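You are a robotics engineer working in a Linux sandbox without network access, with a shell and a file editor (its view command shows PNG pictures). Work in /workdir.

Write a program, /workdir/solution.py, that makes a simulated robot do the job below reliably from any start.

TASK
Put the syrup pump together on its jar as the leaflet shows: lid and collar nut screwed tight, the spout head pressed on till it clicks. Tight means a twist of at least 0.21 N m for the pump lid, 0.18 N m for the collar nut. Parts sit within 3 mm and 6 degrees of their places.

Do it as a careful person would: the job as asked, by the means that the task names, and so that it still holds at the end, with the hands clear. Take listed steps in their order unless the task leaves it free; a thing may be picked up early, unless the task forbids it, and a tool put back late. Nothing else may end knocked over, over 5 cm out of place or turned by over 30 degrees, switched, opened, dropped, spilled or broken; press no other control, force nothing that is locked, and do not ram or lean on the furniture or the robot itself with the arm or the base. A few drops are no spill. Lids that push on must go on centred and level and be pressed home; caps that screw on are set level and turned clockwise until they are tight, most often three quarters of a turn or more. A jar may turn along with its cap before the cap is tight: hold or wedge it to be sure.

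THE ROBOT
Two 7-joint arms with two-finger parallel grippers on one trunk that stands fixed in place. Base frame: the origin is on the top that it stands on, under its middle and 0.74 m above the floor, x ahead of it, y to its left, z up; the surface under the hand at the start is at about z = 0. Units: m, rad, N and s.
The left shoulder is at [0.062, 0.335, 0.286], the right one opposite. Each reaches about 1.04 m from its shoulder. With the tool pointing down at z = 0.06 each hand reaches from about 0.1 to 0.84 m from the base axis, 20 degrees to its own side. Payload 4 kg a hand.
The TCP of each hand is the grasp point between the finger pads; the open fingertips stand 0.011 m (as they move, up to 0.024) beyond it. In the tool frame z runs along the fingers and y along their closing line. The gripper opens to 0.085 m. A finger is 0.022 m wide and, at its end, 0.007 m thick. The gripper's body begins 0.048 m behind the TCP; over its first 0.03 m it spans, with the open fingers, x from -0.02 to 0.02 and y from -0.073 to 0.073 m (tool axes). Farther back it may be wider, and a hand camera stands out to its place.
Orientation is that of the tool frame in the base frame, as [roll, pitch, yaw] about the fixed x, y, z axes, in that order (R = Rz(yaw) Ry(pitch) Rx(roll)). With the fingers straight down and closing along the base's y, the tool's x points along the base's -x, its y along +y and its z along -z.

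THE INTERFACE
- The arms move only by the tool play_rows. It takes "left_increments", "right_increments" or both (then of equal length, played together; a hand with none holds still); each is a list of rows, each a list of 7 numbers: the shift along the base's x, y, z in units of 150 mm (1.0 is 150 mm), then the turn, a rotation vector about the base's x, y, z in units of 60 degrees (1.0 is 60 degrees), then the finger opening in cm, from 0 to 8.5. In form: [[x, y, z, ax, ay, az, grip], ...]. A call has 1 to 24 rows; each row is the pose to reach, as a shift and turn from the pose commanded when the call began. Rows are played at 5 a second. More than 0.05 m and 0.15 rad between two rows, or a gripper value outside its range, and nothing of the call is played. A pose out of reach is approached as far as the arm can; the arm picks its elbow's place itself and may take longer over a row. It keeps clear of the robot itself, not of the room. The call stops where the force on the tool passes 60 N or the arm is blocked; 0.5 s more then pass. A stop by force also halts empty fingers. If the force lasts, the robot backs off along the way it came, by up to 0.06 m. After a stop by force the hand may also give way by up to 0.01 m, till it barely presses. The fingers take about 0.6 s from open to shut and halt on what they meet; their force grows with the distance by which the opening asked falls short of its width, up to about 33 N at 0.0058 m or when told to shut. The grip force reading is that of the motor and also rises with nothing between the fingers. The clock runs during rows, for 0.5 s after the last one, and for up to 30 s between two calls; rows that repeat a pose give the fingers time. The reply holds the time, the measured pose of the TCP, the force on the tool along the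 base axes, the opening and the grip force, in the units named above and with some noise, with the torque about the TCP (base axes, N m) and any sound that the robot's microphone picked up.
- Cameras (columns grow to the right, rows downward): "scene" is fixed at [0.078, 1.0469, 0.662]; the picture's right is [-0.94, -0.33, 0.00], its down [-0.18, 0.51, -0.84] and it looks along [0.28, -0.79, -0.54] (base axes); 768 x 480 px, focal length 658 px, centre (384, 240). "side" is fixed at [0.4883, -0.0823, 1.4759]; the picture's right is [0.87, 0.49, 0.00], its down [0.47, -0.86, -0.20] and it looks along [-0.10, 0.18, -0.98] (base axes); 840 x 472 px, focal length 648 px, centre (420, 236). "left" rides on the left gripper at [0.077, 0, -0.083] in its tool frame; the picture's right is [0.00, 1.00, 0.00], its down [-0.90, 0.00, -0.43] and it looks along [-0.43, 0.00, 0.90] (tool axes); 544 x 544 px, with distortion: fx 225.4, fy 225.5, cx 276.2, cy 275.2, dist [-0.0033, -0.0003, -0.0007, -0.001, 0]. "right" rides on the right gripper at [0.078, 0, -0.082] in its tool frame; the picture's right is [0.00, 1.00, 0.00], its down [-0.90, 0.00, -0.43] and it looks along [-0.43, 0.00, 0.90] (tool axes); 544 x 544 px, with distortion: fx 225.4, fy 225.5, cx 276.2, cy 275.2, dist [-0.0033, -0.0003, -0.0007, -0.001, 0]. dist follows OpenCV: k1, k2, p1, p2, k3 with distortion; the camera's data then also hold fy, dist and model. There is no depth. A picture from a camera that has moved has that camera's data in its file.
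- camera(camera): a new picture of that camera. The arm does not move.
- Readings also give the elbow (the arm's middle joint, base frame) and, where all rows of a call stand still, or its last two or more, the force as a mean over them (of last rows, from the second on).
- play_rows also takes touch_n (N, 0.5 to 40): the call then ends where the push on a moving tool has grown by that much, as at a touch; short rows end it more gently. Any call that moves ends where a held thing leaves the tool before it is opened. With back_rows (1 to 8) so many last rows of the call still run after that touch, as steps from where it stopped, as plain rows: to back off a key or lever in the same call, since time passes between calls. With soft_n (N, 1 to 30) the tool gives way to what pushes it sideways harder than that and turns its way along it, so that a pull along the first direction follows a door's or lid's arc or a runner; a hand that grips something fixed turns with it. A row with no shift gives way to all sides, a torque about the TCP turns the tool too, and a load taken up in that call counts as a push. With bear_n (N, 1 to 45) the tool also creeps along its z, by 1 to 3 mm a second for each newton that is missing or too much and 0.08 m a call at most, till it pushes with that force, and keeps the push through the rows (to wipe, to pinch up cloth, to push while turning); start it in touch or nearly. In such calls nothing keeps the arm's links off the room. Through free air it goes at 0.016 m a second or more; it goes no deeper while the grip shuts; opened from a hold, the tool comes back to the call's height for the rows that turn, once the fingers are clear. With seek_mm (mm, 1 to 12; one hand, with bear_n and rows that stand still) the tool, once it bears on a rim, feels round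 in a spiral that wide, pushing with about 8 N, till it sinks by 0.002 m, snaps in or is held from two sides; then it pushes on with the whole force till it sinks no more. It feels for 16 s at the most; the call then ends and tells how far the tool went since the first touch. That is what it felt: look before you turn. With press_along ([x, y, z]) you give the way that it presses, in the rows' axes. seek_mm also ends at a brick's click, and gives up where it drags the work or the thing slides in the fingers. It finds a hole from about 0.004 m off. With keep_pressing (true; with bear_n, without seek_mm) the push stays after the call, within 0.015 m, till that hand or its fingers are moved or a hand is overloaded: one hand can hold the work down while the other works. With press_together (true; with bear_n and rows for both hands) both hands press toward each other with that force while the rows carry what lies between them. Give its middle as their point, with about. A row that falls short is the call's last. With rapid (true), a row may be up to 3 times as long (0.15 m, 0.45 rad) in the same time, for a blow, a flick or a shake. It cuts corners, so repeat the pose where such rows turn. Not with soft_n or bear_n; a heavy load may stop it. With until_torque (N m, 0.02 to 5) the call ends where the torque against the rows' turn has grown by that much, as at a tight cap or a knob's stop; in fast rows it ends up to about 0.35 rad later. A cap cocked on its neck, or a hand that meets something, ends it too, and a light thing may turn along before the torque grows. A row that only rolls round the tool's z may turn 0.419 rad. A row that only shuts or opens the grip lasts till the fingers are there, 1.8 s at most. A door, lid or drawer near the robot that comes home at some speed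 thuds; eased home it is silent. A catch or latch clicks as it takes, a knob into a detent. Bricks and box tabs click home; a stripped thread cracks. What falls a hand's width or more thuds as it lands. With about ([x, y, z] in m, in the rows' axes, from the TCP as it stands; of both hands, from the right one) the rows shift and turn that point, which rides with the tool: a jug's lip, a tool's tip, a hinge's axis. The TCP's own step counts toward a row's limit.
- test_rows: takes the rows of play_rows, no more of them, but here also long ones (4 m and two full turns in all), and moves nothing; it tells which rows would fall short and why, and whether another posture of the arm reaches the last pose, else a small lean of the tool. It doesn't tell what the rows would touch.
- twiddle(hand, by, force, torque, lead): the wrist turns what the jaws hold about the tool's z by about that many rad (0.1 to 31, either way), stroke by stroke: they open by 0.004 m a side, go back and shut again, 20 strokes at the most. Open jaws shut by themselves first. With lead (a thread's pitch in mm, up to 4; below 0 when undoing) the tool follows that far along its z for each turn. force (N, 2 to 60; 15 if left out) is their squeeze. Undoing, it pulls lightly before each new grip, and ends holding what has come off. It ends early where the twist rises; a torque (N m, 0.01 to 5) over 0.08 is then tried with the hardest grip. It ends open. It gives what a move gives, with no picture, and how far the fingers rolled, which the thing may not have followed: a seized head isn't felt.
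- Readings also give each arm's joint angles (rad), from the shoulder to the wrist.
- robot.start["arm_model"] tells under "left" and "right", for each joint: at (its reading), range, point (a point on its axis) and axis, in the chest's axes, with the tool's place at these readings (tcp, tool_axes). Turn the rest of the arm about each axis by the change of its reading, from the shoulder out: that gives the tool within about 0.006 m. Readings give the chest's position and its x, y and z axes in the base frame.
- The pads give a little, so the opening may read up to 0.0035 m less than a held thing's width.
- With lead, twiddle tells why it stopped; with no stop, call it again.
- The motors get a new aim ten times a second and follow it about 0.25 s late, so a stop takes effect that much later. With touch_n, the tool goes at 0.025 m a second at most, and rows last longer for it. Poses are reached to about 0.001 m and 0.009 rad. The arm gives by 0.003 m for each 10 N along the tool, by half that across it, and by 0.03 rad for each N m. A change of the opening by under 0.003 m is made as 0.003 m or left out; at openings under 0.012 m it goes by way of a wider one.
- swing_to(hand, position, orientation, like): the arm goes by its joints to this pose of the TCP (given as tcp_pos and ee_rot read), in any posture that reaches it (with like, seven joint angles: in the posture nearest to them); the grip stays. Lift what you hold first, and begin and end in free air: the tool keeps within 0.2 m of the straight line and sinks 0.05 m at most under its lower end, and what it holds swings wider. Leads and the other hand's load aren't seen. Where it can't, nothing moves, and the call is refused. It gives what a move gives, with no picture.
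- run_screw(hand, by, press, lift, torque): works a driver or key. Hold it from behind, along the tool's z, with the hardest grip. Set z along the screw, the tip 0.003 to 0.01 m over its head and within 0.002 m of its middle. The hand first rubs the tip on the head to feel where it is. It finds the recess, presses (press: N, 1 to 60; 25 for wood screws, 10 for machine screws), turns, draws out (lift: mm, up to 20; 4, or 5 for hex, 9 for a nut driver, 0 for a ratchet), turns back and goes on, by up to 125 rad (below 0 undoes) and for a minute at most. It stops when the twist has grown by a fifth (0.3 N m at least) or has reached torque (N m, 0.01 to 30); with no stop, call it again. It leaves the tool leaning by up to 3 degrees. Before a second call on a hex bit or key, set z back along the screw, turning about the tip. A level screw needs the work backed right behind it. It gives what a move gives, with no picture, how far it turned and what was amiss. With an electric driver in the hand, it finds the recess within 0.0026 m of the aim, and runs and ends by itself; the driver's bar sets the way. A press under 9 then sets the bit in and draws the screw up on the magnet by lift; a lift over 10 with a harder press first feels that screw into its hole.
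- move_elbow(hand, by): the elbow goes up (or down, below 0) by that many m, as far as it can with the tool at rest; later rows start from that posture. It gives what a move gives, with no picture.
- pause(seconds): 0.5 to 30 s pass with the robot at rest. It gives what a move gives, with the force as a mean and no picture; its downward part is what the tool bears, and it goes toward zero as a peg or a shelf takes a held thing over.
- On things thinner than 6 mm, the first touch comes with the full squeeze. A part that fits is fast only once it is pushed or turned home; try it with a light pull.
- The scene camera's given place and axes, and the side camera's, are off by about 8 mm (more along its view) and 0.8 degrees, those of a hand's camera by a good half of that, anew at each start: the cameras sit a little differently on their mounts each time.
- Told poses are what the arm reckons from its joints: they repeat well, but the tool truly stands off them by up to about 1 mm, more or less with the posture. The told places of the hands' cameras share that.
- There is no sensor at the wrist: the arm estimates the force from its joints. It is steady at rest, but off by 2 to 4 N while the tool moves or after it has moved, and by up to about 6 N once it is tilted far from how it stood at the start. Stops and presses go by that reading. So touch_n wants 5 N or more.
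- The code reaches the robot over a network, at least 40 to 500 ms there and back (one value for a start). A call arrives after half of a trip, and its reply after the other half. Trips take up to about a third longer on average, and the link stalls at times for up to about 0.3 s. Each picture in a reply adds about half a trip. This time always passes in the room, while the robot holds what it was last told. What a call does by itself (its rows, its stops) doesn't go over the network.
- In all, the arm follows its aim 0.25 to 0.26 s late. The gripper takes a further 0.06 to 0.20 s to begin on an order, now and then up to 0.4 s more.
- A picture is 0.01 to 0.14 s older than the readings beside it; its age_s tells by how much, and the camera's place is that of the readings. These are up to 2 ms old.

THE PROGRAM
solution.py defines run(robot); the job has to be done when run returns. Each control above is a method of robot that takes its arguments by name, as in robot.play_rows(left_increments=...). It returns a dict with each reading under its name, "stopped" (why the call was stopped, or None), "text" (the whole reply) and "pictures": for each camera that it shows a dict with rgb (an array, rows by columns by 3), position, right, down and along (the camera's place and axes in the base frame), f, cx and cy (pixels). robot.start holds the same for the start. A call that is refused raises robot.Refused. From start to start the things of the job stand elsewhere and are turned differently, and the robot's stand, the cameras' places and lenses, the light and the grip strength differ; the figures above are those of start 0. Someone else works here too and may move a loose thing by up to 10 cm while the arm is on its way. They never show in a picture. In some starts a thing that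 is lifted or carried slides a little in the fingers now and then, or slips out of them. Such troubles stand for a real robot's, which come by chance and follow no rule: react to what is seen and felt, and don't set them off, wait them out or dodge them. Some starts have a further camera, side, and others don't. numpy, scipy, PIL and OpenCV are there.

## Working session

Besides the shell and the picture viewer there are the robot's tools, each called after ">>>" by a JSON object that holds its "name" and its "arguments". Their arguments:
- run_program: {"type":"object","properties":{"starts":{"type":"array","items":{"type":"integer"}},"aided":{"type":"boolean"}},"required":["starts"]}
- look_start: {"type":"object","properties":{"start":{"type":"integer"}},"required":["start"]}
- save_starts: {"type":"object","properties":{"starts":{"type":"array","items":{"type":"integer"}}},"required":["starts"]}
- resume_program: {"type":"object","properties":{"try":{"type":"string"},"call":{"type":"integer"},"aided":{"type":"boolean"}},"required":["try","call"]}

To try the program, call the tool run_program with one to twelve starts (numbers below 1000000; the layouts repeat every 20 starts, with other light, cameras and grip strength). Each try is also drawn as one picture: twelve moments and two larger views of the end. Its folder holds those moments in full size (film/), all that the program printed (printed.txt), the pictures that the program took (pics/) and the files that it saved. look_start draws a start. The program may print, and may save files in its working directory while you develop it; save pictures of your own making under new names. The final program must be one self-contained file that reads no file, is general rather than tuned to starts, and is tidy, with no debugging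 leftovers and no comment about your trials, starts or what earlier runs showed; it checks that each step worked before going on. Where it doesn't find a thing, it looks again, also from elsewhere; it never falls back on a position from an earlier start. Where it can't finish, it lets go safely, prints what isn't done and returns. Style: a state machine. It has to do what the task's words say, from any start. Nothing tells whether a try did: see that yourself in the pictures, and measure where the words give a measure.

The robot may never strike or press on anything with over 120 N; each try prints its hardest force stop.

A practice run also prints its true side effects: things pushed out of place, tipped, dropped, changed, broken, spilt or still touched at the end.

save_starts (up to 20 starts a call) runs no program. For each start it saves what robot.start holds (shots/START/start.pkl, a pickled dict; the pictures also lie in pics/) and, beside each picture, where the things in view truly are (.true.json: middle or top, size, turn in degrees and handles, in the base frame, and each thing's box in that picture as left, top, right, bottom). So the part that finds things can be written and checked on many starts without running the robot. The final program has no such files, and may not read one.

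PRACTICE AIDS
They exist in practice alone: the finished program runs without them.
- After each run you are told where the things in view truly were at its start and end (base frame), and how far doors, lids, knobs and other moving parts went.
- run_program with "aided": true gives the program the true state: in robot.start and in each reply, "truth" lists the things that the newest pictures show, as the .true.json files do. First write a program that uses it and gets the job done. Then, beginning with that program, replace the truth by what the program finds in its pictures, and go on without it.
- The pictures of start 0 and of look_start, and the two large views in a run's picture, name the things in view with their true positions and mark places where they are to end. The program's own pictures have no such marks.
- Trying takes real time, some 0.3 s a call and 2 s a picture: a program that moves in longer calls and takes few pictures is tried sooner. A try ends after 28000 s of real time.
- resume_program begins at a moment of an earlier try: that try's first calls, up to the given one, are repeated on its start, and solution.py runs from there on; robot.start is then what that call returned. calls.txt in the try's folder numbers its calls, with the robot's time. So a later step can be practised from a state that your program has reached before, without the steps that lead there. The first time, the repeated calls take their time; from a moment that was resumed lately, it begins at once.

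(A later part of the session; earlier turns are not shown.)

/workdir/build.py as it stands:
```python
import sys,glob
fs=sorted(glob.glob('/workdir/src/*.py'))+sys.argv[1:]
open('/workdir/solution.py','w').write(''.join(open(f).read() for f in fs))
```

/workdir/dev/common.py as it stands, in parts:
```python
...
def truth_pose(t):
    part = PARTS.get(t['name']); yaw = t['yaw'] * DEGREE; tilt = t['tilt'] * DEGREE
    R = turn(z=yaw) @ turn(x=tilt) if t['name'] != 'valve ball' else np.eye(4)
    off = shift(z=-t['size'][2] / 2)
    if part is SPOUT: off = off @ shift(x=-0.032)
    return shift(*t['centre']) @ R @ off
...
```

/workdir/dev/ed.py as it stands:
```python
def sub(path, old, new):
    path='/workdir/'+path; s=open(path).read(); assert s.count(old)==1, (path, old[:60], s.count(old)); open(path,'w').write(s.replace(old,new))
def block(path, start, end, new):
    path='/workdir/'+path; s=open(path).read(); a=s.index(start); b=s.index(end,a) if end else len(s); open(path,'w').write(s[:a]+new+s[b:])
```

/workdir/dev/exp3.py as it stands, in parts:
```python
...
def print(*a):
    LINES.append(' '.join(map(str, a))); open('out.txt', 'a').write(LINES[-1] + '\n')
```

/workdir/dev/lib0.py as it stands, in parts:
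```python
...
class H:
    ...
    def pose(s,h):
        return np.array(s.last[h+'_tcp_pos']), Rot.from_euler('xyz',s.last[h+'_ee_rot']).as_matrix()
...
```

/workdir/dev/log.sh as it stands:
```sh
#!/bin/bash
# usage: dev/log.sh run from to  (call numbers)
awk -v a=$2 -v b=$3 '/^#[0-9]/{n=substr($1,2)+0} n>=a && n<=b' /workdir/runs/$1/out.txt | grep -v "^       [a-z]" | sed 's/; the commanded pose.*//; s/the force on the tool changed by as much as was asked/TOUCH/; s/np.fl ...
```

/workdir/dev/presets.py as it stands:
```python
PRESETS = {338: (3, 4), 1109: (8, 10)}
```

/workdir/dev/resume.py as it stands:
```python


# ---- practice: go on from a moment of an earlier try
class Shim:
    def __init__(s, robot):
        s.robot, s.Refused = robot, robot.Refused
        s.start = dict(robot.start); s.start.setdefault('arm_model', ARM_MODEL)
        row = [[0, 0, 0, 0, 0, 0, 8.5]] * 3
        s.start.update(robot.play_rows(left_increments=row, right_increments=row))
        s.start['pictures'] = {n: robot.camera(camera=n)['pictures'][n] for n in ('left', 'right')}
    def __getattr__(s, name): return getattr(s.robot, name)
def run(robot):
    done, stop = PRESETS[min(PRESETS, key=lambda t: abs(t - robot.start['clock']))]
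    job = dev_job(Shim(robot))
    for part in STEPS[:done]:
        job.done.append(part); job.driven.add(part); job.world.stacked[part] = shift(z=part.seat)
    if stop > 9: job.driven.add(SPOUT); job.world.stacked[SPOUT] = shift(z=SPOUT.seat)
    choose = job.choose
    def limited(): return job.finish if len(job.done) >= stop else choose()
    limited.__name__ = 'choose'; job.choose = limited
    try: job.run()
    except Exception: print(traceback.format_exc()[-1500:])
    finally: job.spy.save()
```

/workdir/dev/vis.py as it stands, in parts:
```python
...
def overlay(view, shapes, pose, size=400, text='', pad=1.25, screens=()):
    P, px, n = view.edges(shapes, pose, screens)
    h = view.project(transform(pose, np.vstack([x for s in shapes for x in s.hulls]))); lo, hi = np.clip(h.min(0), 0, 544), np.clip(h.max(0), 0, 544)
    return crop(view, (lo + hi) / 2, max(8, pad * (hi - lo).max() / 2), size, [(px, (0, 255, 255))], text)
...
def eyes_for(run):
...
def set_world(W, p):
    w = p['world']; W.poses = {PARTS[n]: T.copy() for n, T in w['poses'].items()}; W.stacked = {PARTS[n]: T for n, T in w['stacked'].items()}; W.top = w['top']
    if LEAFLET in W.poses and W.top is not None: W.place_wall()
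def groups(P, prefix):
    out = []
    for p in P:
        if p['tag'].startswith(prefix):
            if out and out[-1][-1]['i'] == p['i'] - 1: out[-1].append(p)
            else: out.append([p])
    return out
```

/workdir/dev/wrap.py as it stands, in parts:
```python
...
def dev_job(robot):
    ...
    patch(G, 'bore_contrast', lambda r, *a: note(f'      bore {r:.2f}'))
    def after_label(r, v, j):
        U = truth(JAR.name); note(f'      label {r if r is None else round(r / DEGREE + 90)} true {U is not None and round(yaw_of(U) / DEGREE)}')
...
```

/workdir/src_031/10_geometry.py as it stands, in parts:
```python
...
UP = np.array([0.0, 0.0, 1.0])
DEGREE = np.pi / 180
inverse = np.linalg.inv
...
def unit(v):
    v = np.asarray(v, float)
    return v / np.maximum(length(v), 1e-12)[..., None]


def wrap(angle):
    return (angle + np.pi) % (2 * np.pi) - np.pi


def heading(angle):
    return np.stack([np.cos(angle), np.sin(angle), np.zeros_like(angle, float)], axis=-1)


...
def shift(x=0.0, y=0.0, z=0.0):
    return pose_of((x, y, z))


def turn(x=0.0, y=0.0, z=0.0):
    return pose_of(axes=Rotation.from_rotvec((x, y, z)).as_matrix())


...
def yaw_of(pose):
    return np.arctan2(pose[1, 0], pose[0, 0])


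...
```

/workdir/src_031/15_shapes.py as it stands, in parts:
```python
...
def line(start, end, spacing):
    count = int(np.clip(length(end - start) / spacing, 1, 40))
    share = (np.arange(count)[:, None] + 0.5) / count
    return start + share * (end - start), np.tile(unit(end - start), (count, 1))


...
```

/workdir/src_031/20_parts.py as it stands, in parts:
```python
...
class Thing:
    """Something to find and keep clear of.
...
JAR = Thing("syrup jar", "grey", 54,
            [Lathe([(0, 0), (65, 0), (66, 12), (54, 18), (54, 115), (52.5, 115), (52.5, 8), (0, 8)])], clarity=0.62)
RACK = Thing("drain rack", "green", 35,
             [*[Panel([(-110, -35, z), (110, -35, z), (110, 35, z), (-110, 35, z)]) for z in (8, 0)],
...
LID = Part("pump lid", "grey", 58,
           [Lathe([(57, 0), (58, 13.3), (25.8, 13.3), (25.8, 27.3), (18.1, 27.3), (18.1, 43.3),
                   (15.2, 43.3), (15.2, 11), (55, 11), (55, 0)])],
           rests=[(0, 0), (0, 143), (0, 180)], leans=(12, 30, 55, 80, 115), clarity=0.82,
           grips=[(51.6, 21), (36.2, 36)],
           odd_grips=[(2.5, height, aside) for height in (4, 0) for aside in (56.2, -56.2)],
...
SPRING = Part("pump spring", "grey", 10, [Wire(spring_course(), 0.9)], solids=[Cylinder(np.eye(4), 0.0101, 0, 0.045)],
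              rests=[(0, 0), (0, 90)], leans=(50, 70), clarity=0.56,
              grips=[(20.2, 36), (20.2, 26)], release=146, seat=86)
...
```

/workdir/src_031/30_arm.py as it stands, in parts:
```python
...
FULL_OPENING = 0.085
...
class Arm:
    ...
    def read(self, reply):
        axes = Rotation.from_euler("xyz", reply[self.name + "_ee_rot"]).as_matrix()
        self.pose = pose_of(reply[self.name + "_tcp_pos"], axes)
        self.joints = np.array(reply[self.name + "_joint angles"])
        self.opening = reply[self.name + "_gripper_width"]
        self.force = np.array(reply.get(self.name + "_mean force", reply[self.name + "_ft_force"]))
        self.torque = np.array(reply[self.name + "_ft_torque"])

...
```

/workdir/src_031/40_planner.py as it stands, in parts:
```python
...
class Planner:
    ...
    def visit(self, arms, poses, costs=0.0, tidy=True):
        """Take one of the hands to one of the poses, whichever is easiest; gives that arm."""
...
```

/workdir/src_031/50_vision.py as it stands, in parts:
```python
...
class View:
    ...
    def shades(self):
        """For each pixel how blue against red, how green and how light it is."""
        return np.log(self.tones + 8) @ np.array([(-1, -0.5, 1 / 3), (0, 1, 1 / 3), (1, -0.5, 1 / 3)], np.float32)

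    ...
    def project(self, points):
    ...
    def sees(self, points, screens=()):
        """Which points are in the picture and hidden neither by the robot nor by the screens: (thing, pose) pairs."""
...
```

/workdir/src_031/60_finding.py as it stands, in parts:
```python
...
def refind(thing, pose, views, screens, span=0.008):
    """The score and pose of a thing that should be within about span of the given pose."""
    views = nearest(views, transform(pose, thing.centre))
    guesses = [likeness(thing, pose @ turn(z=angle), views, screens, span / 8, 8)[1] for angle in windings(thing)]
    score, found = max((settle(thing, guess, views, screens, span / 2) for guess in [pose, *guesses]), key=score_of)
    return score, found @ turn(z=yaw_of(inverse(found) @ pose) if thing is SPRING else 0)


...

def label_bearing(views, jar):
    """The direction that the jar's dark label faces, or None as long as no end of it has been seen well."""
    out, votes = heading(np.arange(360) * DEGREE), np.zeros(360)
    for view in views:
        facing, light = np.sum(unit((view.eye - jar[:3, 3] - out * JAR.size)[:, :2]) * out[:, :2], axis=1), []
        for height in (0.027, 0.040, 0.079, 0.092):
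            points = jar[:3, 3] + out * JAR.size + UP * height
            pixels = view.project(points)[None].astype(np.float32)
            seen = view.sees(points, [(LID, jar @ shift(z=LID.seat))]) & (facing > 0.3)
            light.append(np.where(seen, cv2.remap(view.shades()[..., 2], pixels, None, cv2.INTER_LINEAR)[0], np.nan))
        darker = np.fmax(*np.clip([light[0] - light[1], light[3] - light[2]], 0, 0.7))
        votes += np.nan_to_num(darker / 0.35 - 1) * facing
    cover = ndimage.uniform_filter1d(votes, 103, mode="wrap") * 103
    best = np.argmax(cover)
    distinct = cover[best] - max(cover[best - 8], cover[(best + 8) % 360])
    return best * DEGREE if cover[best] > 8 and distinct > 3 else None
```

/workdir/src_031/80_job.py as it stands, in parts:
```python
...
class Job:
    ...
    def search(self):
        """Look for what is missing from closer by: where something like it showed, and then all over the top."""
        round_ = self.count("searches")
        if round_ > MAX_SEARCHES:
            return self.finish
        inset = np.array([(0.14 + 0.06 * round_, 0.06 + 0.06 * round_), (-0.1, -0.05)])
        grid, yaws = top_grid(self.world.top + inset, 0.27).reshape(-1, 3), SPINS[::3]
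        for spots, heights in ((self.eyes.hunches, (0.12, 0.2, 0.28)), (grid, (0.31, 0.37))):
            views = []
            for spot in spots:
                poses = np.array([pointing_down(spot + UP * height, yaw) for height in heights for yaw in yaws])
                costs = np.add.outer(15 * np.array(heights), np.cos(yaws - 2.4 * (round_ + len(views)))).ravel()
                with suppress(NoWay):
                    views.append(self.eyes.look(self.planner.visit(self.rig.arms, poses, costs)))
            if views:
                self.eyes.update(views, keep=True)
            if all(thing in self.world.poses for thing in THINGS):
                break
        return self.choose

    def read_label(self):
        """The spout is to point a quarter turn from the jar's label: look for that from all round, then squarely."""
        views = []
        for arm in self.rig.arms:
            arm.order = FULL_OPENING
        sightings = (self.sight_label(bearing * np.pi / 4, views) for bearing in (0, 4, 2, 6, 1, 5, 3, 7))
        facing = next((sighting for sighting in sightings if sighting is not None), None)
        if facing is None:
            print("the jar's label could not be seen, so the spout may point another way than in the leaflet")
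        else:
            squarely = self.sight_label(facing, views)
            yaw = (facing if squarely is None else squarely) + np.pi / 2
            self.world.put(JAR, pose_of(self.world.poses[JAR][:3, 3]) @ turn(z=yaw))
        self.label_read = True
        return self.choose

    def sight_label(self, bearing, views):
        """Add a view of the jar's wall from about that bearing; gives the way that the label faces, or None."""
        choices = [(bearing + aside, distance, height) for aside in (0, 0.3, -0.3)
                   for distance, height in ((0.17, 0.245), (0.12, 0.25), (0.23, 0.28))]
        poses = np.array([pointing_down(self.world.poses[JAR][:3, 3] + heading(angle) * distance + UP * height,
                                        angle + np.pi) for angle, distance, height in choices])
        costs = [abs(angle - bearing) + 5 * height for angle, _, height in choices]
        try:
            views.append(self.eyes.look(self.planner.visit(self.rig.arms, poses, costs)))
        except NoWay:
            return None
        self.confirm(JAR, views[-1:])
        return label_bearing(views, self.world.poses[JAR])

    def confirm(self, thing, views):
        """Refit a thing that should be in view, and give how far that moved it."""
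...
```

```bash
cd /workdir && export OMP_NUM_THREADS=1 && python3 - <<'E'
exec(open('dev/ed.py').read())
sub('src/60_finding.py', '''    """The score and pose of a thing that should be within about span of the given pose."""''',
 '''    """The score and pose of a thing that should be within about span of the given pose; a round one keeps its turn."""''')
sub('src/60_finding.py', "found @ turn(z=yaw_of(inverse(found) @ pose) if thing is SPRING else 0)", "found @ turn(z=yaw_of(inverse(found) @ pose) if thing.spins else 0)")
E
awk 'length>120' src/*.py
cat > dev/t_label2.py <<'E'
exec(open('/workdir/dev/vis.py').read())
runs = sorted(os.path.basename(d) for d in glob.glob('/workdir/runs/02[6789]_*') + glob.glob('/workdir/runs/031_*') if os.path.exists(d + '/log.pkl'))
def votes_of(view, jar):
    out = heading(np.arange(360) * DEGREE)
    facing, light = np.sum(unit((view.eye - jar[:3, 3] - out * JAR.size)[:, :2]) * out[:, :2], axis=1), []
    for height in (0.027, 0.040, 0.079, 0.092):
        points = jar[:3, 3] + out * JAR.size + UP * height
        pixels = view.project(points)[None].astype(np.float32)
        seen = view.sees(points, [(LID, jar @ shift(z=LID.seat))]) & (facing > 0.3)
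        light.append(np.where(seen, cv2.remap(view.shades()[..., 2], pixels, None, cv2.INTER_LINEAR)[0], np.nan))
    darker = np.fmax(*np.clip([light[0] - light[1], light[3] - light[2]], 0, 0.7))
    return np.nan_to_num(darker / 0.35 - 1) * facing
def best_of(votes):
    cover = ndimage.uniform_filter1d(votes, 103, mode="wrap") * 103
    best = np.argmax(cover)
    distinct = cover[best] - max(cover[best - 8], cover[(best + 8) % 360])
    return best if cover[best] > 8 and distinct > 3 else np.nan
for run in runs[int(sys.argv[1])::2]:
    P, eyes, look = eyes_for(run); W = eyes.world
    for g in groups(P, 'read_label')[:1]:
        views, jars, errs = [], [], []
        t = [p['T']['syrup jar'] for p in g if 'syrup jar' in p['T']][-1]; U = truth_pose(t)
        for p in g:
            set_world(W, p); views.append(look(p)); jars.append(eyes.refind(JAR, views[-1:])[1]); errs.append(((jars[-1] - U)[:2, 3] * 1000).round(1).tolist())
        e = lambda b: wrap((b + 90) * DEGREE - yaw_of(U)) / DEGREE
        A = best_of(sum(votes_of(v, jars[-1]) for v in views)); B = best_of(sum(votes_of(v, j) for v, j in zip(views, jars))); C = best_of(votes_of(views[-1], jars[-1]))
        print(run, len(g), 'A %.1f B %.1f C %.1f' % (e(A), e(B), e(C)), errs[-2:], flush=True)
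E
(python3 dev/t_label2.py 0 > /tmp/l0.txt 2>&1 & python3 dev/t_label2.py 1 > /tmp/l1.txt 2>&1; wait); sort /tmp/l0.txt /tmp/l1.txt
```

```text
026_start134 2 A -1.0 B nan C nan [[-1.0, 0.1], [0.0, -0.3]]
026_start137 1 A 1.0 B 1.0 C 1.0 [[-0.4, -1.2]]
027_start148 3 A -1.0 B -1.0 C -1.0 [[0.5, -0.3], [0.8, -0.3]]
027_start149 3 A -1.0 B -1.0 C -1.0 [[-2.0, -0.4], [-1.9, -0.4]]
027_start151 3 A 2.0 B 2.0 C nan [[0.9, -0.1], [0.7, 0.2]]
027_start152 2 A 3.0 B 1.0 C nan [[-0.8, 2.0], [-1.0, 0.1]]
027_start153 2 A 0.0 B 0.0 C 0.0 [[-0.2, -0.0], [0.3, -0.8]]
027_start155 2 A -1.0 B -1.0 C -1.0 [[-1.4, -1.0], [-1.7, -1.0]]
027_start157 2 A 1.0 B 1.0 C 0.0 [[-0.8, -0.3], [-1.1, -0.6]]
027_start160 4 A -1.0 B 0.0 C 0.0 [[0.0, -1.2], [-1.9, -1.3]]
027_start161 3 A 1.0 B 1.0 C 1.0 [[-1.3, 0.6], [-1.2, 0.6]]
027_start162 4 A 0.0 B 0.0 C 0.0 [[0.2, 1.8], [0.0, 2.0]]
027_start163 2 A 1.0 B 0.0 C nan [[0.3, 0.6], [0.0, -0.6]]
029_start152 4 A 0.0 B 0.0 C nan [[-0.4, 0.2], [-0.6, -1.0]]
031_start172 4 A 1.0 B 0.0 C nan [[-1.2, 0.4], [-0.7, 0.8]]
031_start173 2 A 0.0 B -1.0 C 0.0 [[-0.8, 1.0], [-1.1, 0.4]]
031_start174 2 A 1.0 B 1.0 C 2.0 [[1.1, -3.3], [1.9, -3.2]]
031_start175 2 A -1.0 B -1.0 C nan [[-0.0, -2.0], [0.3, -2.1]]
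031_start176 3 A 0.0 B 0.0 C 0.0 [[-0.0, 0.7], [0.3, 0.6]]
031_start177 2 A 3.0 B 1.0 C 1.0 [[-3.5, 1.4], [-2.6, -0.4]]
031_start178 3 A 1.0 B 1.0 C 1.0 [[0.5, -0.5], [0.5, -0.4]]
031_start179 2 A 0.0 B 0.0 C 0.0 [[0.6, -1.9], [0.7, -1.9]]
031_start181 3 A 2.0 B 2.0 C 2.0 [[-0.4, -0.1], [-0.8, -0.3]]
031_start182 3 A 0.0 B 0.0 C 1.0 [[-1.0, 0.9], [-0.2, 1.6]]
031_start183 2 A 1.0 B 0.0 C 0.0 [[0.2, 0.8], [0.5, -0.2]]
```

```bash
cd /workdir && export OMP_NUM_THREADS=1 && cat > dev/t_label3.py <<'E'
src = open('/workdir/dev/t_label2.py').read()
exec(src[:src.index('for run in runs[')])
rows = []
for run in sys.argv[1:]:
    P, eyes, look = eyes_for(run); W = eyes.world
    g = groups(P, 'read_label')[0]
    t = [p['T']['syrup jar'] for p in g if 'syrup jar' in p['T']][-1]; U = truth_pose(t); tb = int(round(yaw_of(U) / DEGREE - 90)) % 360
    ims = []; tot = 0
    for p in g[-3:]:
        set_world(W, p); v = look(p); j = eyes.refind(JAR, [v])[1]; vo = np.roll(votes_of(v, j), 180 - tb); tot = tot + vo
        im = overlay(v, JAR.shapes, j, 360, f'{run} {best_of(vo) - 180}')
        pl = np.full((120, 360, 3), 255, np.uint8)
        for x in (180 - 51, 180, 180 + 51): cv2.line(pl, (x, 0), (x, 119), (200, 200, 200))
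        cv2.line(pl, (0, 60), (359, 60), (200, 200, 200))
        cv2.polylines(pl, [np.column_stack([np.arange(360), 60 - 55 * vo]).astype(np.int32)], False, (255, 0, 0))
        ims.append(np.vstack([im, pl]))
    while len(ims) < 3: ims.append(np.zeros_like(ims[0]))
    rows.append(np.hstack(ims))
cv2.imwrite('/workdir/view/label3.png', np.vstack(rows)[..., ::-1])
E
python3 dev/t_label3.py 026_start134 027_start151 031_start181
```

```text
(no output)
```

View /workdir/view/label3.png

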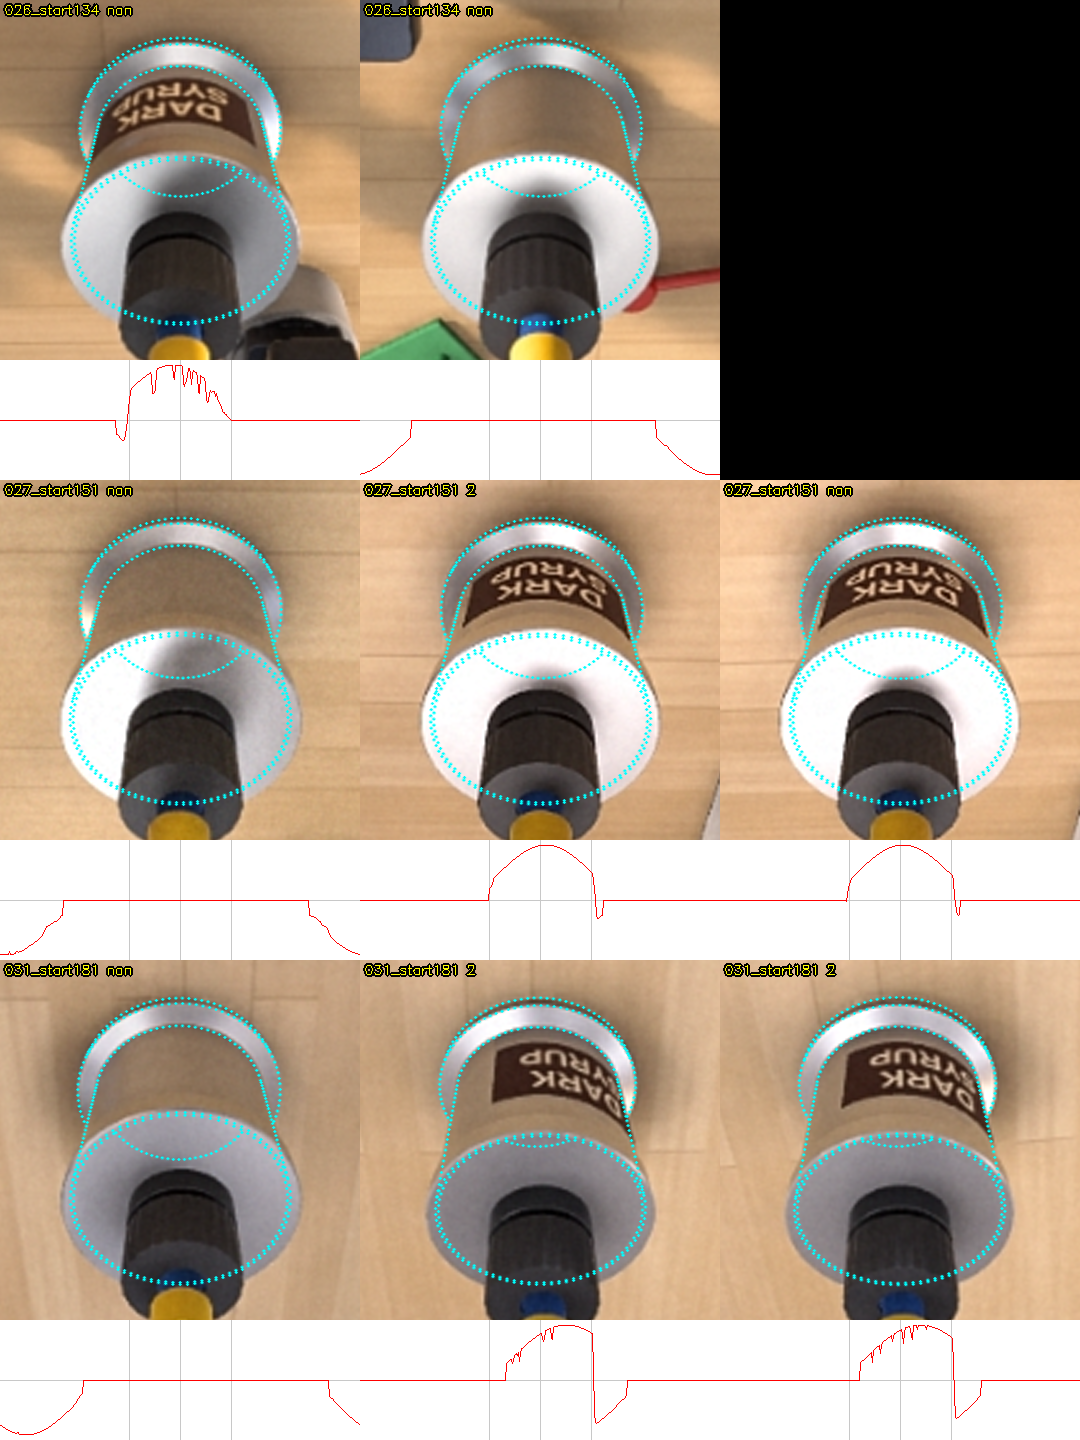

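```bash
cd /workdir && export OMP_NUM_THREADS=1 && cat > dev/t_label4.py <<'E'
src = open('/workdir/dev/t_label2.py').read()
exec(src[:src.index('for run in runs[')])
for run in runs[int(sys.argv[1])::2]:
    P, eyes, look = eyes_for(run); W = eyes.world
    for g in groups(P, 'read_label')[:1]:
        t = [p['T']['syrup jar'] for p in g if 'syrup jar' in p['T']][-1]; U = truth_pose(t); tb = int(round(yaw_of(U) / DEGREE - 90)) % 360
        ends = []
        for p in g:
            set_world(W, p); v = look(p); j = eyes.refind(JAR, [v])[1]; vo = np.roll(votes_of(v, j), 180 - tb)
            for i in [*range(118, 140), *range(220, 242)]:
                if vo[i] * vo[i + 1] < 0: ends.append(round(i - 180 + vo[i] / (vo[i] - vo[i + 1]), 1))
        print(run, [float(e) for e in ends], flush=True)
E
(python3 dev/t_label4.py 0 > /tmp/l0.txt 2>&1 & python3 dev/t_label4.py 1 > /tmp/l1.txt 2>&1; wait); sort /tmp/l0.txt /tmp/l1.txt
```

```text
026_start134 [-53.0]
026_start137 [-50.0]
027_start148 [-54.6, -54.4, 54.1]
027_start149 [-53.5, 52.9, -53.4, 52.9]
027_start151 [55.0, -53.8, 54.6]
027_start152 [52.7, -50.9, 52.6]
027_start153 [-52.0, -53.7, 54.0]
027_start155 [-52.7, -53.9, 53.2]
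027_start157 [-50.5, -54.2, 53.4]
027_start160 [50.2, -50.0, -52.0, 53.0]
027_start161 [52.8, 52.9]
027_start162 [-48.8, 50.3, -52.7, -52.4, 53.3]
027_start163 [50.6, -50.0, 52.8]
029_start152 [52.6, 47.2, -51.1, 52.4]
031_start172 [-44.5, -42.1, 52.8, 44.0, 46.7, -50.3, 52.5]
031_start173 [-52.3, -53.1, 52.5]
031_start174 [-51.3, 51.0, -51.1, 54.9]
031_start175 [-52.4, -52.9, 51.9]
031_start176 [-52.8, 52.6, -53.4, 53.2]
031_start177 [-49.9, -53.6, 54.7]
031_start178 [52.3, 52.4]
031_start179 [-52.5, 52.9, -52.6, 52.8]
031_start181 [53.2, 53.5]
031_start182 [-49.3, 51.1, -53.0, 54.1]
031_start183 [50.8, -52.7, 54.1]
```

```bash
cd /workdir && export OMP_NUM_THREADS=1 && python3 - <<'E'
exec(open('dev/ed.py').read())
sub('src/60_finding.py', '''def label_bearing(views, jar):
    """The direction that the jar's dark label faces, or None as long as no end of it has been seen well."""
    out, votes = heading(np.arange(360) * DEGREE), np.zeros(360)
    for view in views:
''', '''def label_bearing(sightings):
    """The direction that the jar's dark label faces, or None as long as no end of it has been seen well.

    Each sighting is a view, with the jar's pose as it shows there.
    """
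    out, votes = heading(np.arange(360) * DEGREE), np.zeros(360)
    for view, jar in sightings:
''')
sub('src/60_finding.py', '''ndimage.uniform_filter1d(votes, 103, mode="wrap") * 103''', '''ndimage.uniform_filter1d(votes, LABEL_DEGREES, mode="wrap") * LABEL_DEGREES''')
sub('src/20_parts.py', '''RACK = Thing("drain rack"''', '''LABEL_DEGREES = 105
RACK = Thing("drain rack"''')
sub('src/80_job.py', '''        views = []
        for arm in self.rig.arms:
            arm.order = FULL_OPENING
        sightings = (self.sight_label(bearing * np.pi / 4, views) for bearing in (0, 4, 2, 6, 1, 5, 3, 7))
        facing = next((sighting for sighting in sightings if sighting is not None), None)
''', '''        sightings = []
        for arm in self.rig.arms:
            arm.order = FULL_OPENING
        readings = (self.sight_label(bearing * np.pi / 4, sightings) for bearing in (0, 4, 2, 6, 1, 5, 3, 7))
        facing = next((reading for reading in readings if reading is not None), None)
''')
sub('src/80_job.py', "squarely = self.sight_label(facing, views)", "squarely = self.sight_label(facing, sightings)")
sub('src/80_job.py', "def sight_label(self, bearing, views):", "def sight_label(self, bearing, sightings):")
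sub('src/80_job.py', '''            views.append(self.eyes.look(self.planner.visit(self.rig.arms, poses, costs)))
        except NoWay:
            return None
        self.confirm(JAR, views[-1:])
        return label_bearing(views, self.world.poses[JAR])
''', '''            view = self.eyes.look(self.planner.visit(self.rig.arms, poses, costs))
        except NoWay:
            return None
        self.confirm(JAR, [view])
        sightings.append((view, self.world.poses[JAR]))
        return label_bearing(sightings)
''')
sub('dev/wrap.py', "def after_label(r, v, j):", "def after_label(r, v):")
E
cat > dev/t_label5.py <<'E'
src = open('/workdir/dev/t_label2.py').read()
exec(src[:src.index('for run in runs[')])
for run in runs[int(sys.argv[1])::2]:
    P, eyes, look = eyes_for(run); W = eyes.world
    for g in groups(P, 'read_label')[:1]:
        t = [p['T']['syrup jar'] for p in g if 'syrup jar' in p['T']][-1]; U = truth_pose(t); S = []; out = []
        for p in g:
            set_world(W, p); v = look(p); S.append((v, eyes.refind(JAR, [v])[1])); b = label_bearing(S)
            out.append(None if b is None else round(wrap(b + np.pi / 2 - yaw_of(U)) / DEGREE))
        print(run, out, flush=True)
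E
(python3 dev/t_label5.py 0 > /tmp/l0.txt 2>&1 & python3 dev/t_label5.py 1 > /tmp/l1.txt 2>&1; wait); sort /tmp/l0.txt /tmp/l1.txt; grep -n "label" dev/mock.py dev/t_carry.py
```

```text
026_start134 [None, None]
026_start137 [2]
027_start148 [None, -1, -1]
027_start149 [None, 0, 0]
027_start151 [None, 2, 1]
027_start152 [0, 0]
027_start153 [1, 0]
027_start155 [0, 0]
027_start157 [2, 1]
027_start160 [None, 1, 1, 1]
027_start161 [None, 0, 0]
027_start162 [None, -1, 0, 0]
027_start163 [-2, -1]
029_start152 [None, None, -1, -1]
031_start172 [None, None, -1, 0]
031_start173 [0, 0]
031_start174 [None, 1]
031_start175 [0, 0]
031_start176 [None, 0, 0]
031_start177 [3, 2]
031_start178 [None, 0, 0]
031_start179 [0, 0]
031_start181 [None, 1, 1]
031_start182 [None, 0, 0]
031_start183 [-2, -1]
dev/mock.py:115:    G['label_bearing'] = lambda views, jar: yaw_of(m.world.poses[JAR]) - np.pi / 2 if len(views) > 1 else None
dev/mock.py:128:Job.STATES = 'survey search read_label choose approach grip lift set_down align insert press release screw check check_bore recover finish'.split()
```

```bash
cd /workdir && sed -i "s/lambda views, jar: yaw_of(m.world.poses\[JAR\]) - np.pi \/ 2 if len(views) > 1/lambda views: yaw_of(m.world.poses[JAR]) - np.pi \/ 2 if len(views) > 1/" dev/mock.py && dev/log.sh 031_start181 560 640 | head -90; grep -n "^ *59[0-9]\|^ *60[0-5]" runs/031_start181/calls.txt | head -20
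```

```text
#561 t=1101 choose spout head
      plan left spout head cost 2.43 tilt 0 to lean 0 w 0.0378 final True cpu 0.0
#561 t=1101 read_label spout head
      refind syrup jar 1.04 err [ 1.2 -1.7 -0.4] 0.0deg
      label None true -115
      refind syrup jar 1.04 err [-0.6 -0.3 -0.3] 0.0deg
      label 247 true -115
      refind syrup jar 1.03 err [-0.4 -0.4 -0.3] 0.0deg
      label 247 true -115
#571 t=1128 choose spout head
      plan left spout head cost 1.74 tilt 0 to lean 0 w 0.0378 final True cpu 0.9
#571 t=1128 approach spout head
      refind spout head 1.23 err [ 0.1 -0.5  0. ] 0.3deg
      refind spout head 1.19 err [ 0.2 -0.4  0.3] 0.4deg
#577 t=1137 grip spout head
       #580 t=1142.8 p=[0.4111, -0.0239, 0.0269] yaw=-2.553 q7=1.452 F=[2.2, -0.7, -0.7] T=[0.12, 0.16, 0.04] w=0.0381 g=34.1
#580 t=1143 lift spout head
#581 t=1144 align spout head
      held spout head change [-0.2  0.  -0.9] 1.5deg err [-0.7 -0.7  2.1] 4.2deg
      refind syrup jar 1.36 err [-0.4 -1.4 -0.6] 0.0deg
#585 t=1150 insert spout head
      lower #586 t=1152.1 p=[0.4158, 0.1291, 0.2456] yaw=-1.426 q7=0.859 F=[0.6, -1.1, 5.5] T=[0.37, 0.28, -0.01] w=0.0378 g=33.6 foot 219.7 err [ 0.3 -0.2  2.7] 6.8deg
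#586 t=1152 press spout head
   #588 play_rows: heard: snap
       #588 t=1156.0 p=[0.4161, 0.1289, 0.2372] yaw=-1.426 q7=0.857 F=[-2.0, 2.3, 25.2] T=[0.18, 0.45, 0.03] w=0.0378 g=34.1
#588 t=1156 release spout head
#591 t=1160 check spout head
      refind syrup jar 1.15 err [-0.5 -1.7 -0.6] 0.0deg
      on pump spout head 1.32 off [-1.2 -0.1  0.9] lean 3.4 yaw -3.9 err [-0.9 -0.7  2.8] 5.6deg
      refind syrup jar 1.15 err [-0.3 -1.8 -0.9] 0.0deg
      on pump spout head 1.09 off [-1.2 -0.3  1. ] lean 3.3 yaw -3.9 err [-0.9 -0.8  2.7] 5.5deg
      refind syrup jar 1.11 err [-0.1 -1.8 -0.8] 0.0deg
      on pump spout head 0.93 off [-1.1 -0.4  1. ] lean 3.2 yaw -3.9 err [-0.9 -0.8  2.7] 5.4deg
check: the spout head is not in its place
#602 t=1176 choose spout head
      plan left spout head cost 0.71 tilt 0 to lean -1 w 0.0378 final True cpu 0.1
#602 t=1176 approach spout head
      refind syrup jar 1.26 err [ 1.5 -0.7 -0.6] 0.0deg
#605 t=1181 choose spout head
      plan left spout head cost 0.71 tilt 0 to lean -1 w 0.0378 final True cpu 0.1
#605 t=1181 approach spout head
      refind syrup jar 1.28 err [ 1.6 -0.5 -0.6] 0.0deg
      refind syrup jar 1.30 err [ 1.4 -0.6 -0.7] 0.0deg
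#611 t=1187 choose spout head
      plan left spout head cost 0.71 tilt 0 to lean -1 w 0.0378 final True cpu 0.1
#611 t=1187 approach spout head
      refind syrup jar 1.30 err [ 1.4  0.  -0.6] 0.0deg
      refind syrup jar 1.29 err [ 1.4 -0.2 -0.7] 0.0deg
#617 t=1193 choose spout head
      plan left spout head cost 0.71 tilt 0 to lean -1 w 0.0378 final True cpu 0.1
#617 t=1193 approach spout head
      refind syrup jar 1.31 err [ 1.4 -0.6 -0.6] 0.0deg
      refind syrup jar 1.30 err [ 1.2 -0.6 -0.7] 0.0deg
#623 t=1199 choose spout head
      plan left spout head cost 0.71 tilt 0 to lean -1 w 0.0378 final True cpu 0.1
#623 t=1199 approach spout head
      refind syrup jar 1.31 err [ 1.4 -0.5 -0.6] 0.0deg
      refind syrup jar 1.32 err [ 1.3 -0.6 -0.7] 0.0deg
#629 t=1204 grip spout head
       #632 t=1209.8 p=[0.4162, 0.1286, 0.2382] yaw=1.604 q7=-2.068 F=[2.3, 0.1, 0.7] T=[-0.01, 0.29, 0.08] w=0.0381 g=33.5
#632 t=1210 press spout head
       #633 t=1210.7 p=[0.4162, 0.1306, 0.2383] yaw=1.668 q7=-2.072 F=[0.5, 0.0, 0.1] T=[0.16, 0.16, 0.09] w=0.0381 g=33.6
#633 t=1211 release spout head
#636 t=1214 check spout head
      refind syrup jar 1.19 err [ 1.4 -1.3 -0.7] 0.0deg
      on pump spout head 1.35 off [-0.1  0.4  0.4] lean 1.1 yaw -28.5 err [ 1.1 -0.9  1.2] 2.1deg
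      refind syrup jar 1.23 err [ 1.3 -1.5 -0.7] 0.0deg
      on pump spout head 1.33 off [-0.3  0.4  0.8] lean 1.5 yaw -28.5 err [ 1.  -0.9  1.6] 2.6deg
      refind syrup jar 1.25 err [ 1.4 -1.3 -0.6] 0.0deg
      on pump spout head 1.28 off [-0.1  0.3  0.3] lean 0.9 yaw -28.6 err [ 1.1 -0.9  1.2] 2.2deg
check: the spout head is not in its place
590:590 1158.9 s play_rows
591:591 1160.1 s play_rows
592:592 1161.1 s play_rows
593:593 1161.3 s camera
594:594 1163.0 s play_rows
595:595 1164.0 s play_rows
596:596 1164.2 s camera
597:597 1168.9 s play_rows
598:598 1169.8 s play_rows
599:599 1170.1 s camera
600:600 1175.0 s play_rows
601:601 1176.0 s play_rows
602:602 1176.2 s camera
603:603 1180.0 s play_rows
604:604 1181.0 s play_rows
605:605 1181.3 s camera
```

```bash
cd /workdir && export OMP_NUM_THREADS=1 && (timeout 500 python3 dev/t_carry.py 0 3 7 > /tmp/m0.txt 2>&1 & timeout 500 python3 dev/t_carry.py 11 14 18 > /tmp/m1.txt 2>&1; wait); cut -c1-200 /tmp/m0.txt /tmp/m1.txt | tail -30; python3 build.py dev/common.py dev/wrap.py dev/resume.py dev/resume_data.py dev/presets.py
```

```text
the pump is put together
0 clock 519 cpu 35 rows 115 mean 0.129 sum 14.8 over .26: 0 lsw 0 (0.0005, 'insert valve ball') (0.0625, 'insert pump barrel')
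the pump is put together
3 clock 581 cpu 48 rows 158 mean 0.103 sum 16.3 over .26: 0 lsw 0 (0.0005, 'insert valve ball') (0.0137, 'check_bore valve ball')
the pump is put together
7 clock 538 cpu 38 rows 134 mean 0.129 sum 17.2 over .26: 0 lsw 1 (0.0005, 'insert valve ball') (0.0431, 'approach valve ball')
     align pump barrel (pump barrel) rows 7 max 0.24 mean 0.16 swing 1 dist 0.30 rot 1.53 q7 -2.7 -> -2.8 bear 1.6 q [ 0.6  0.6 -0.3  2.2  0.3  0.2 -2.7] [no s0.8 c0.067] [no s0.8 c0.067] [no s0.8 c0.
the pump is put together
11 clock 524 cpu 38 rows 130 mean 0.148 sum 19.2 over .26: 0 lsw 0 (0.0006, 'insert valve ball') (0.022, 'approach spout head')
     align pump barrel (pump barrel) rows 29 max 0.24 mean 0.19 swing 0 dist 0.37 rot 3.02 q7 -0.6 -> 2.2 
the pump is put together
14 clock 495 cpu 37 rows 111 mean 0.129 sum 14.3 over .26: 0 lsw 0 (0.0006, 'insert valve ball') (0.0616, 'grip portion ring')
the pump is put together
18 clock 531 cpu 41 rows 154 mean 0.111 sum 17.1 over .26: 0 lsw 0 (0.0005, 'insert valve ball') (0.0567, 'grip spout head')
```

>>> {"name": "resume_program", "arguments": {"try": "031_start181", "call": 591, "aided": true}}

```text
start 181: the program ran to its end; ended at 1286 s after 71 calls; force stops 0; side effects: none; picture: runs/032_start181/film.png
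truly, at the start (base frame, m): syrup jar middle [0.413, 0.131, 0.058], turned -116.0 degrees; pump barrel middle [0.251, -0.233, 0.016], turned 153.0 degrees; valve ball middle [0.172, 0.053, 0.007], turned 145.0 degrees; pump spring middle [0.269, 0.054, 0.023], turned -42.0 degrees; pump plunger middle [0.255, -0.145, 0.054], turned 155.0 degrees; guide bush middle [0.116, -0.2, 0.013], turned -56.0 degrees; portion ring middle [0.296, 0.003, 0.008], turned -2.0 degrees; pump lid middle [0.619, 0.045, 0.022], turned -53.0 degrees; collar nut middle [0.681, -0.132, 0.014], turned 79.0 degrees; spout head middle [0.799, 0.02, 0.013], turned 101.0 degrees; drain rack middle [0.277, -0.156, 0.027], turned 155.0 degrees; leaflet middle [0.665, -0.336, 0.133], turned 172.0 degrees
truly, at the end (base frame, m): syrup jar middle [0.415, 0.131, 0.058], turned -115.0 degrees; pump barrel middle [0.415, 0.131, 0.088], turned 80.0 degrees; valve ball middle [0.415, 0.131, 0.091], turned -156.0 degrees; pump spring middle [0.415, 0.131, 0.109], turned -44.0 degrees; pump plunger middle [0.415, 0.131, 0.177], turned 80.0 degrees; guide bush middle [0.415, 0.131, 0.162], turned -180.0 degrees; portion ring middle [0.415, 0.131, 0.182], turned -2.0 degrees; pump lid middle [0.415, 0.131, 0.127], turned 86.0 degrees; collar nut middle [0.415, 0.131, 0.15], turned 126.0 degrees; spout head middle [0.402, 0.102, 0.224], turned -114.0 degrees
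check: the spout head is not in its place
the pump is put together
```

```bash
cd /workdir && dev/log.sh 032_start181 0 999 | tail -50; diff -r src src_031 | head -80
```

```text
#0 t=1162 survey spout head
      top [-14. -48. 111.  40.] walls [(array([-0., -1., -0.]), (0.4700000000000227))]
#25 t=1208 choose spout head
#25 t=1208 read_label spout head
      refind syrup jar 1.00 err [-0.2 -1.4 -0.3] 0.0deg
      label None true -115
      refind syrup jar 1.00 err [ 1.  -0.6 -0.3] 0.0deg
      label 246 true -115
      refind syrup jar 1.02 err [ 0.5 -0.9 -0.4] 0.0deg
      label 246 true -115
#37 t=1238 choose spout head
#37 t=1238 check spout head
      refind syrup jar 1.08 err [ 0.9 -0.3 -0.7] 0.0deg
      on pump spout head 1.34 off [-0.9 -0.4  1.1] lean 4.4 yaw -2.5 err [0.3 0.2 2.8] 7.2deg
      refind syrup jar 1.09 err [-0.2 -1.1 -0.3] 0.0deg
      on pump spout head 1.19 off [-1.7  0.3  0.8] lean 3.4 yaw -2.6 err [0.3 0.1 3. ] 6.5deg
      refind syrup jar 1.11 err [ 0.6 -1.3 -0.2] 0.0deg
      on pump spout head 1.10 off [-1.3 -0.5  1.7] lean 3.5 yaw -2.7 err [ 0.2 -0.2  4. ] 6.4deg
check: the spout head is not in its place
#49 t=1259 choose spout head
      plan left spout head cost 0.72 tilt 0 to lean -1 w 0.0378 final True cpu 0.1
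#49 t=1259 approach spout head
      refind syrup jar 1.25 err [ 0.8 -1.7 -0.6] 0.0deg
      refind syrup jar 1.24 err [ 0.6 -1.7 -0.7] 0.0deg
#55 t=1267 grip spout head
       #58 t=1272.4 p=[0.416, 0.1278, 0.2399] yaw=1.37 q7=-1.894 F=[0.9, 1.1, 1.5] T=[-0.02, 0.24, -0.04] w=0.0378 g=33.2
#58 t=1272 press spout head
       #59 t=1273.4 p=[0.4155, 0.1296, 0.2399] yaw=1.41 q7=-1.869 F=[1.6, 0.7, 1.3] T=[-0.07, 0.2, 0.03] w=0.0378 g=33.7
#59 t=1273 release spout head
#62 t=1277 check spout head
      refind syrup jar 1.22 err [ 0.6 -2.4 -0.7] 0.0deg
      on pump spout head 1.33 off [-0.4 -0.2  1.3] lean 0.9 yaw -0.3 err [ 0.4 -2.   1.1] 0.4deg
#67 t=1281 choose spout head
      plan left spout head cost 0.72 tilt 0 to lean -1 w 0.0378 final True cpu 0.0
#67 t=1281 finish spout head
the pump is put together
diff -r src/20_parts.py src_031/20_parts.py
98d97
< LABEL_DEGREES = 105
diff -r src/60_finding.py src_031/60_finding.py
146c146
<     """The score and pose of a thing that should be within about span of the given pose; a round one keeps its turn."""
---
>     """The score and pose of a thing that should be within about span of the given pose."""
150c150
<     return score, found @ turn(z=yaw_of(inverse(found) @ pose) if thing.spins else 0)
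---
>     return score, found @ turn(z=yaw_of(inverse(found) @ pose) if thing is SPRING else 0)
193,197c193,194
< def label_bearing(sightings):
<     """The direction that the jar's dark label faces, or None as long as no end of it has been seen well.
< 
<     Each sighting is a view, with the jar's pose as it shows there.
<     """
---
> def label_bearing(views, jar):
>     """The direction that the jar's dark label faces, or None as long as no end of it has been seen well."""
199c196
<     for view, jar in sightings:
---
>     for view in views:
208c205
<     cover = ndimage.uniform_filter1d(votes, LABEL_DEGREES, mode="wrap") * LABEL_DEGREES
---
>     cover = ndimage.uniform_filter1d(votes, 103, mode="wrap") * 103
diff -r src/80_job.py src_031/80_job.py
92c92
<         sightings = []
---
>         views = []
95,96c95,96
<         readings = (self.sight_label(bearing * np.pi / 4, sightings) for bearing in (0, 4, 2, 6, 1, 5, 3, 7))
<         facing = next((reading for reading in readings if reading is not None), None)
---
>         sightings = (self.sight_label(bearing * np.pi / 4, views) for bearing in (0, 4, 2, 6, 1, 5, 3, 7))
>         facing = next((sighting for sighting in sightings if sighting is not None), None)
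100c100
<             squarely = self.sight_label(facing, sightings)
---
>             squarely = self.sight_label(facing, views)
106c106
<     def sight_label(self, bearing, sightings):
---
>     def sight_label(self, bearing, views):
114c114
<             view = self.eyes.look(self.planner.visit(self.rig.arms, poses, costs))
---
>             views.append(self.eyes.look(self.planner.visit(self.rig.arms, poses, costs)))
117,119c117,118
<         self.confirm(JAR, [view])
<         sightings.append((view, self.world.poses[JAR]))
<         return label_bearing(sightings)
---
>         self.confirm(JAR, views[-1:])
>         return label_bearing(views, self.world.poses[JAR])
```

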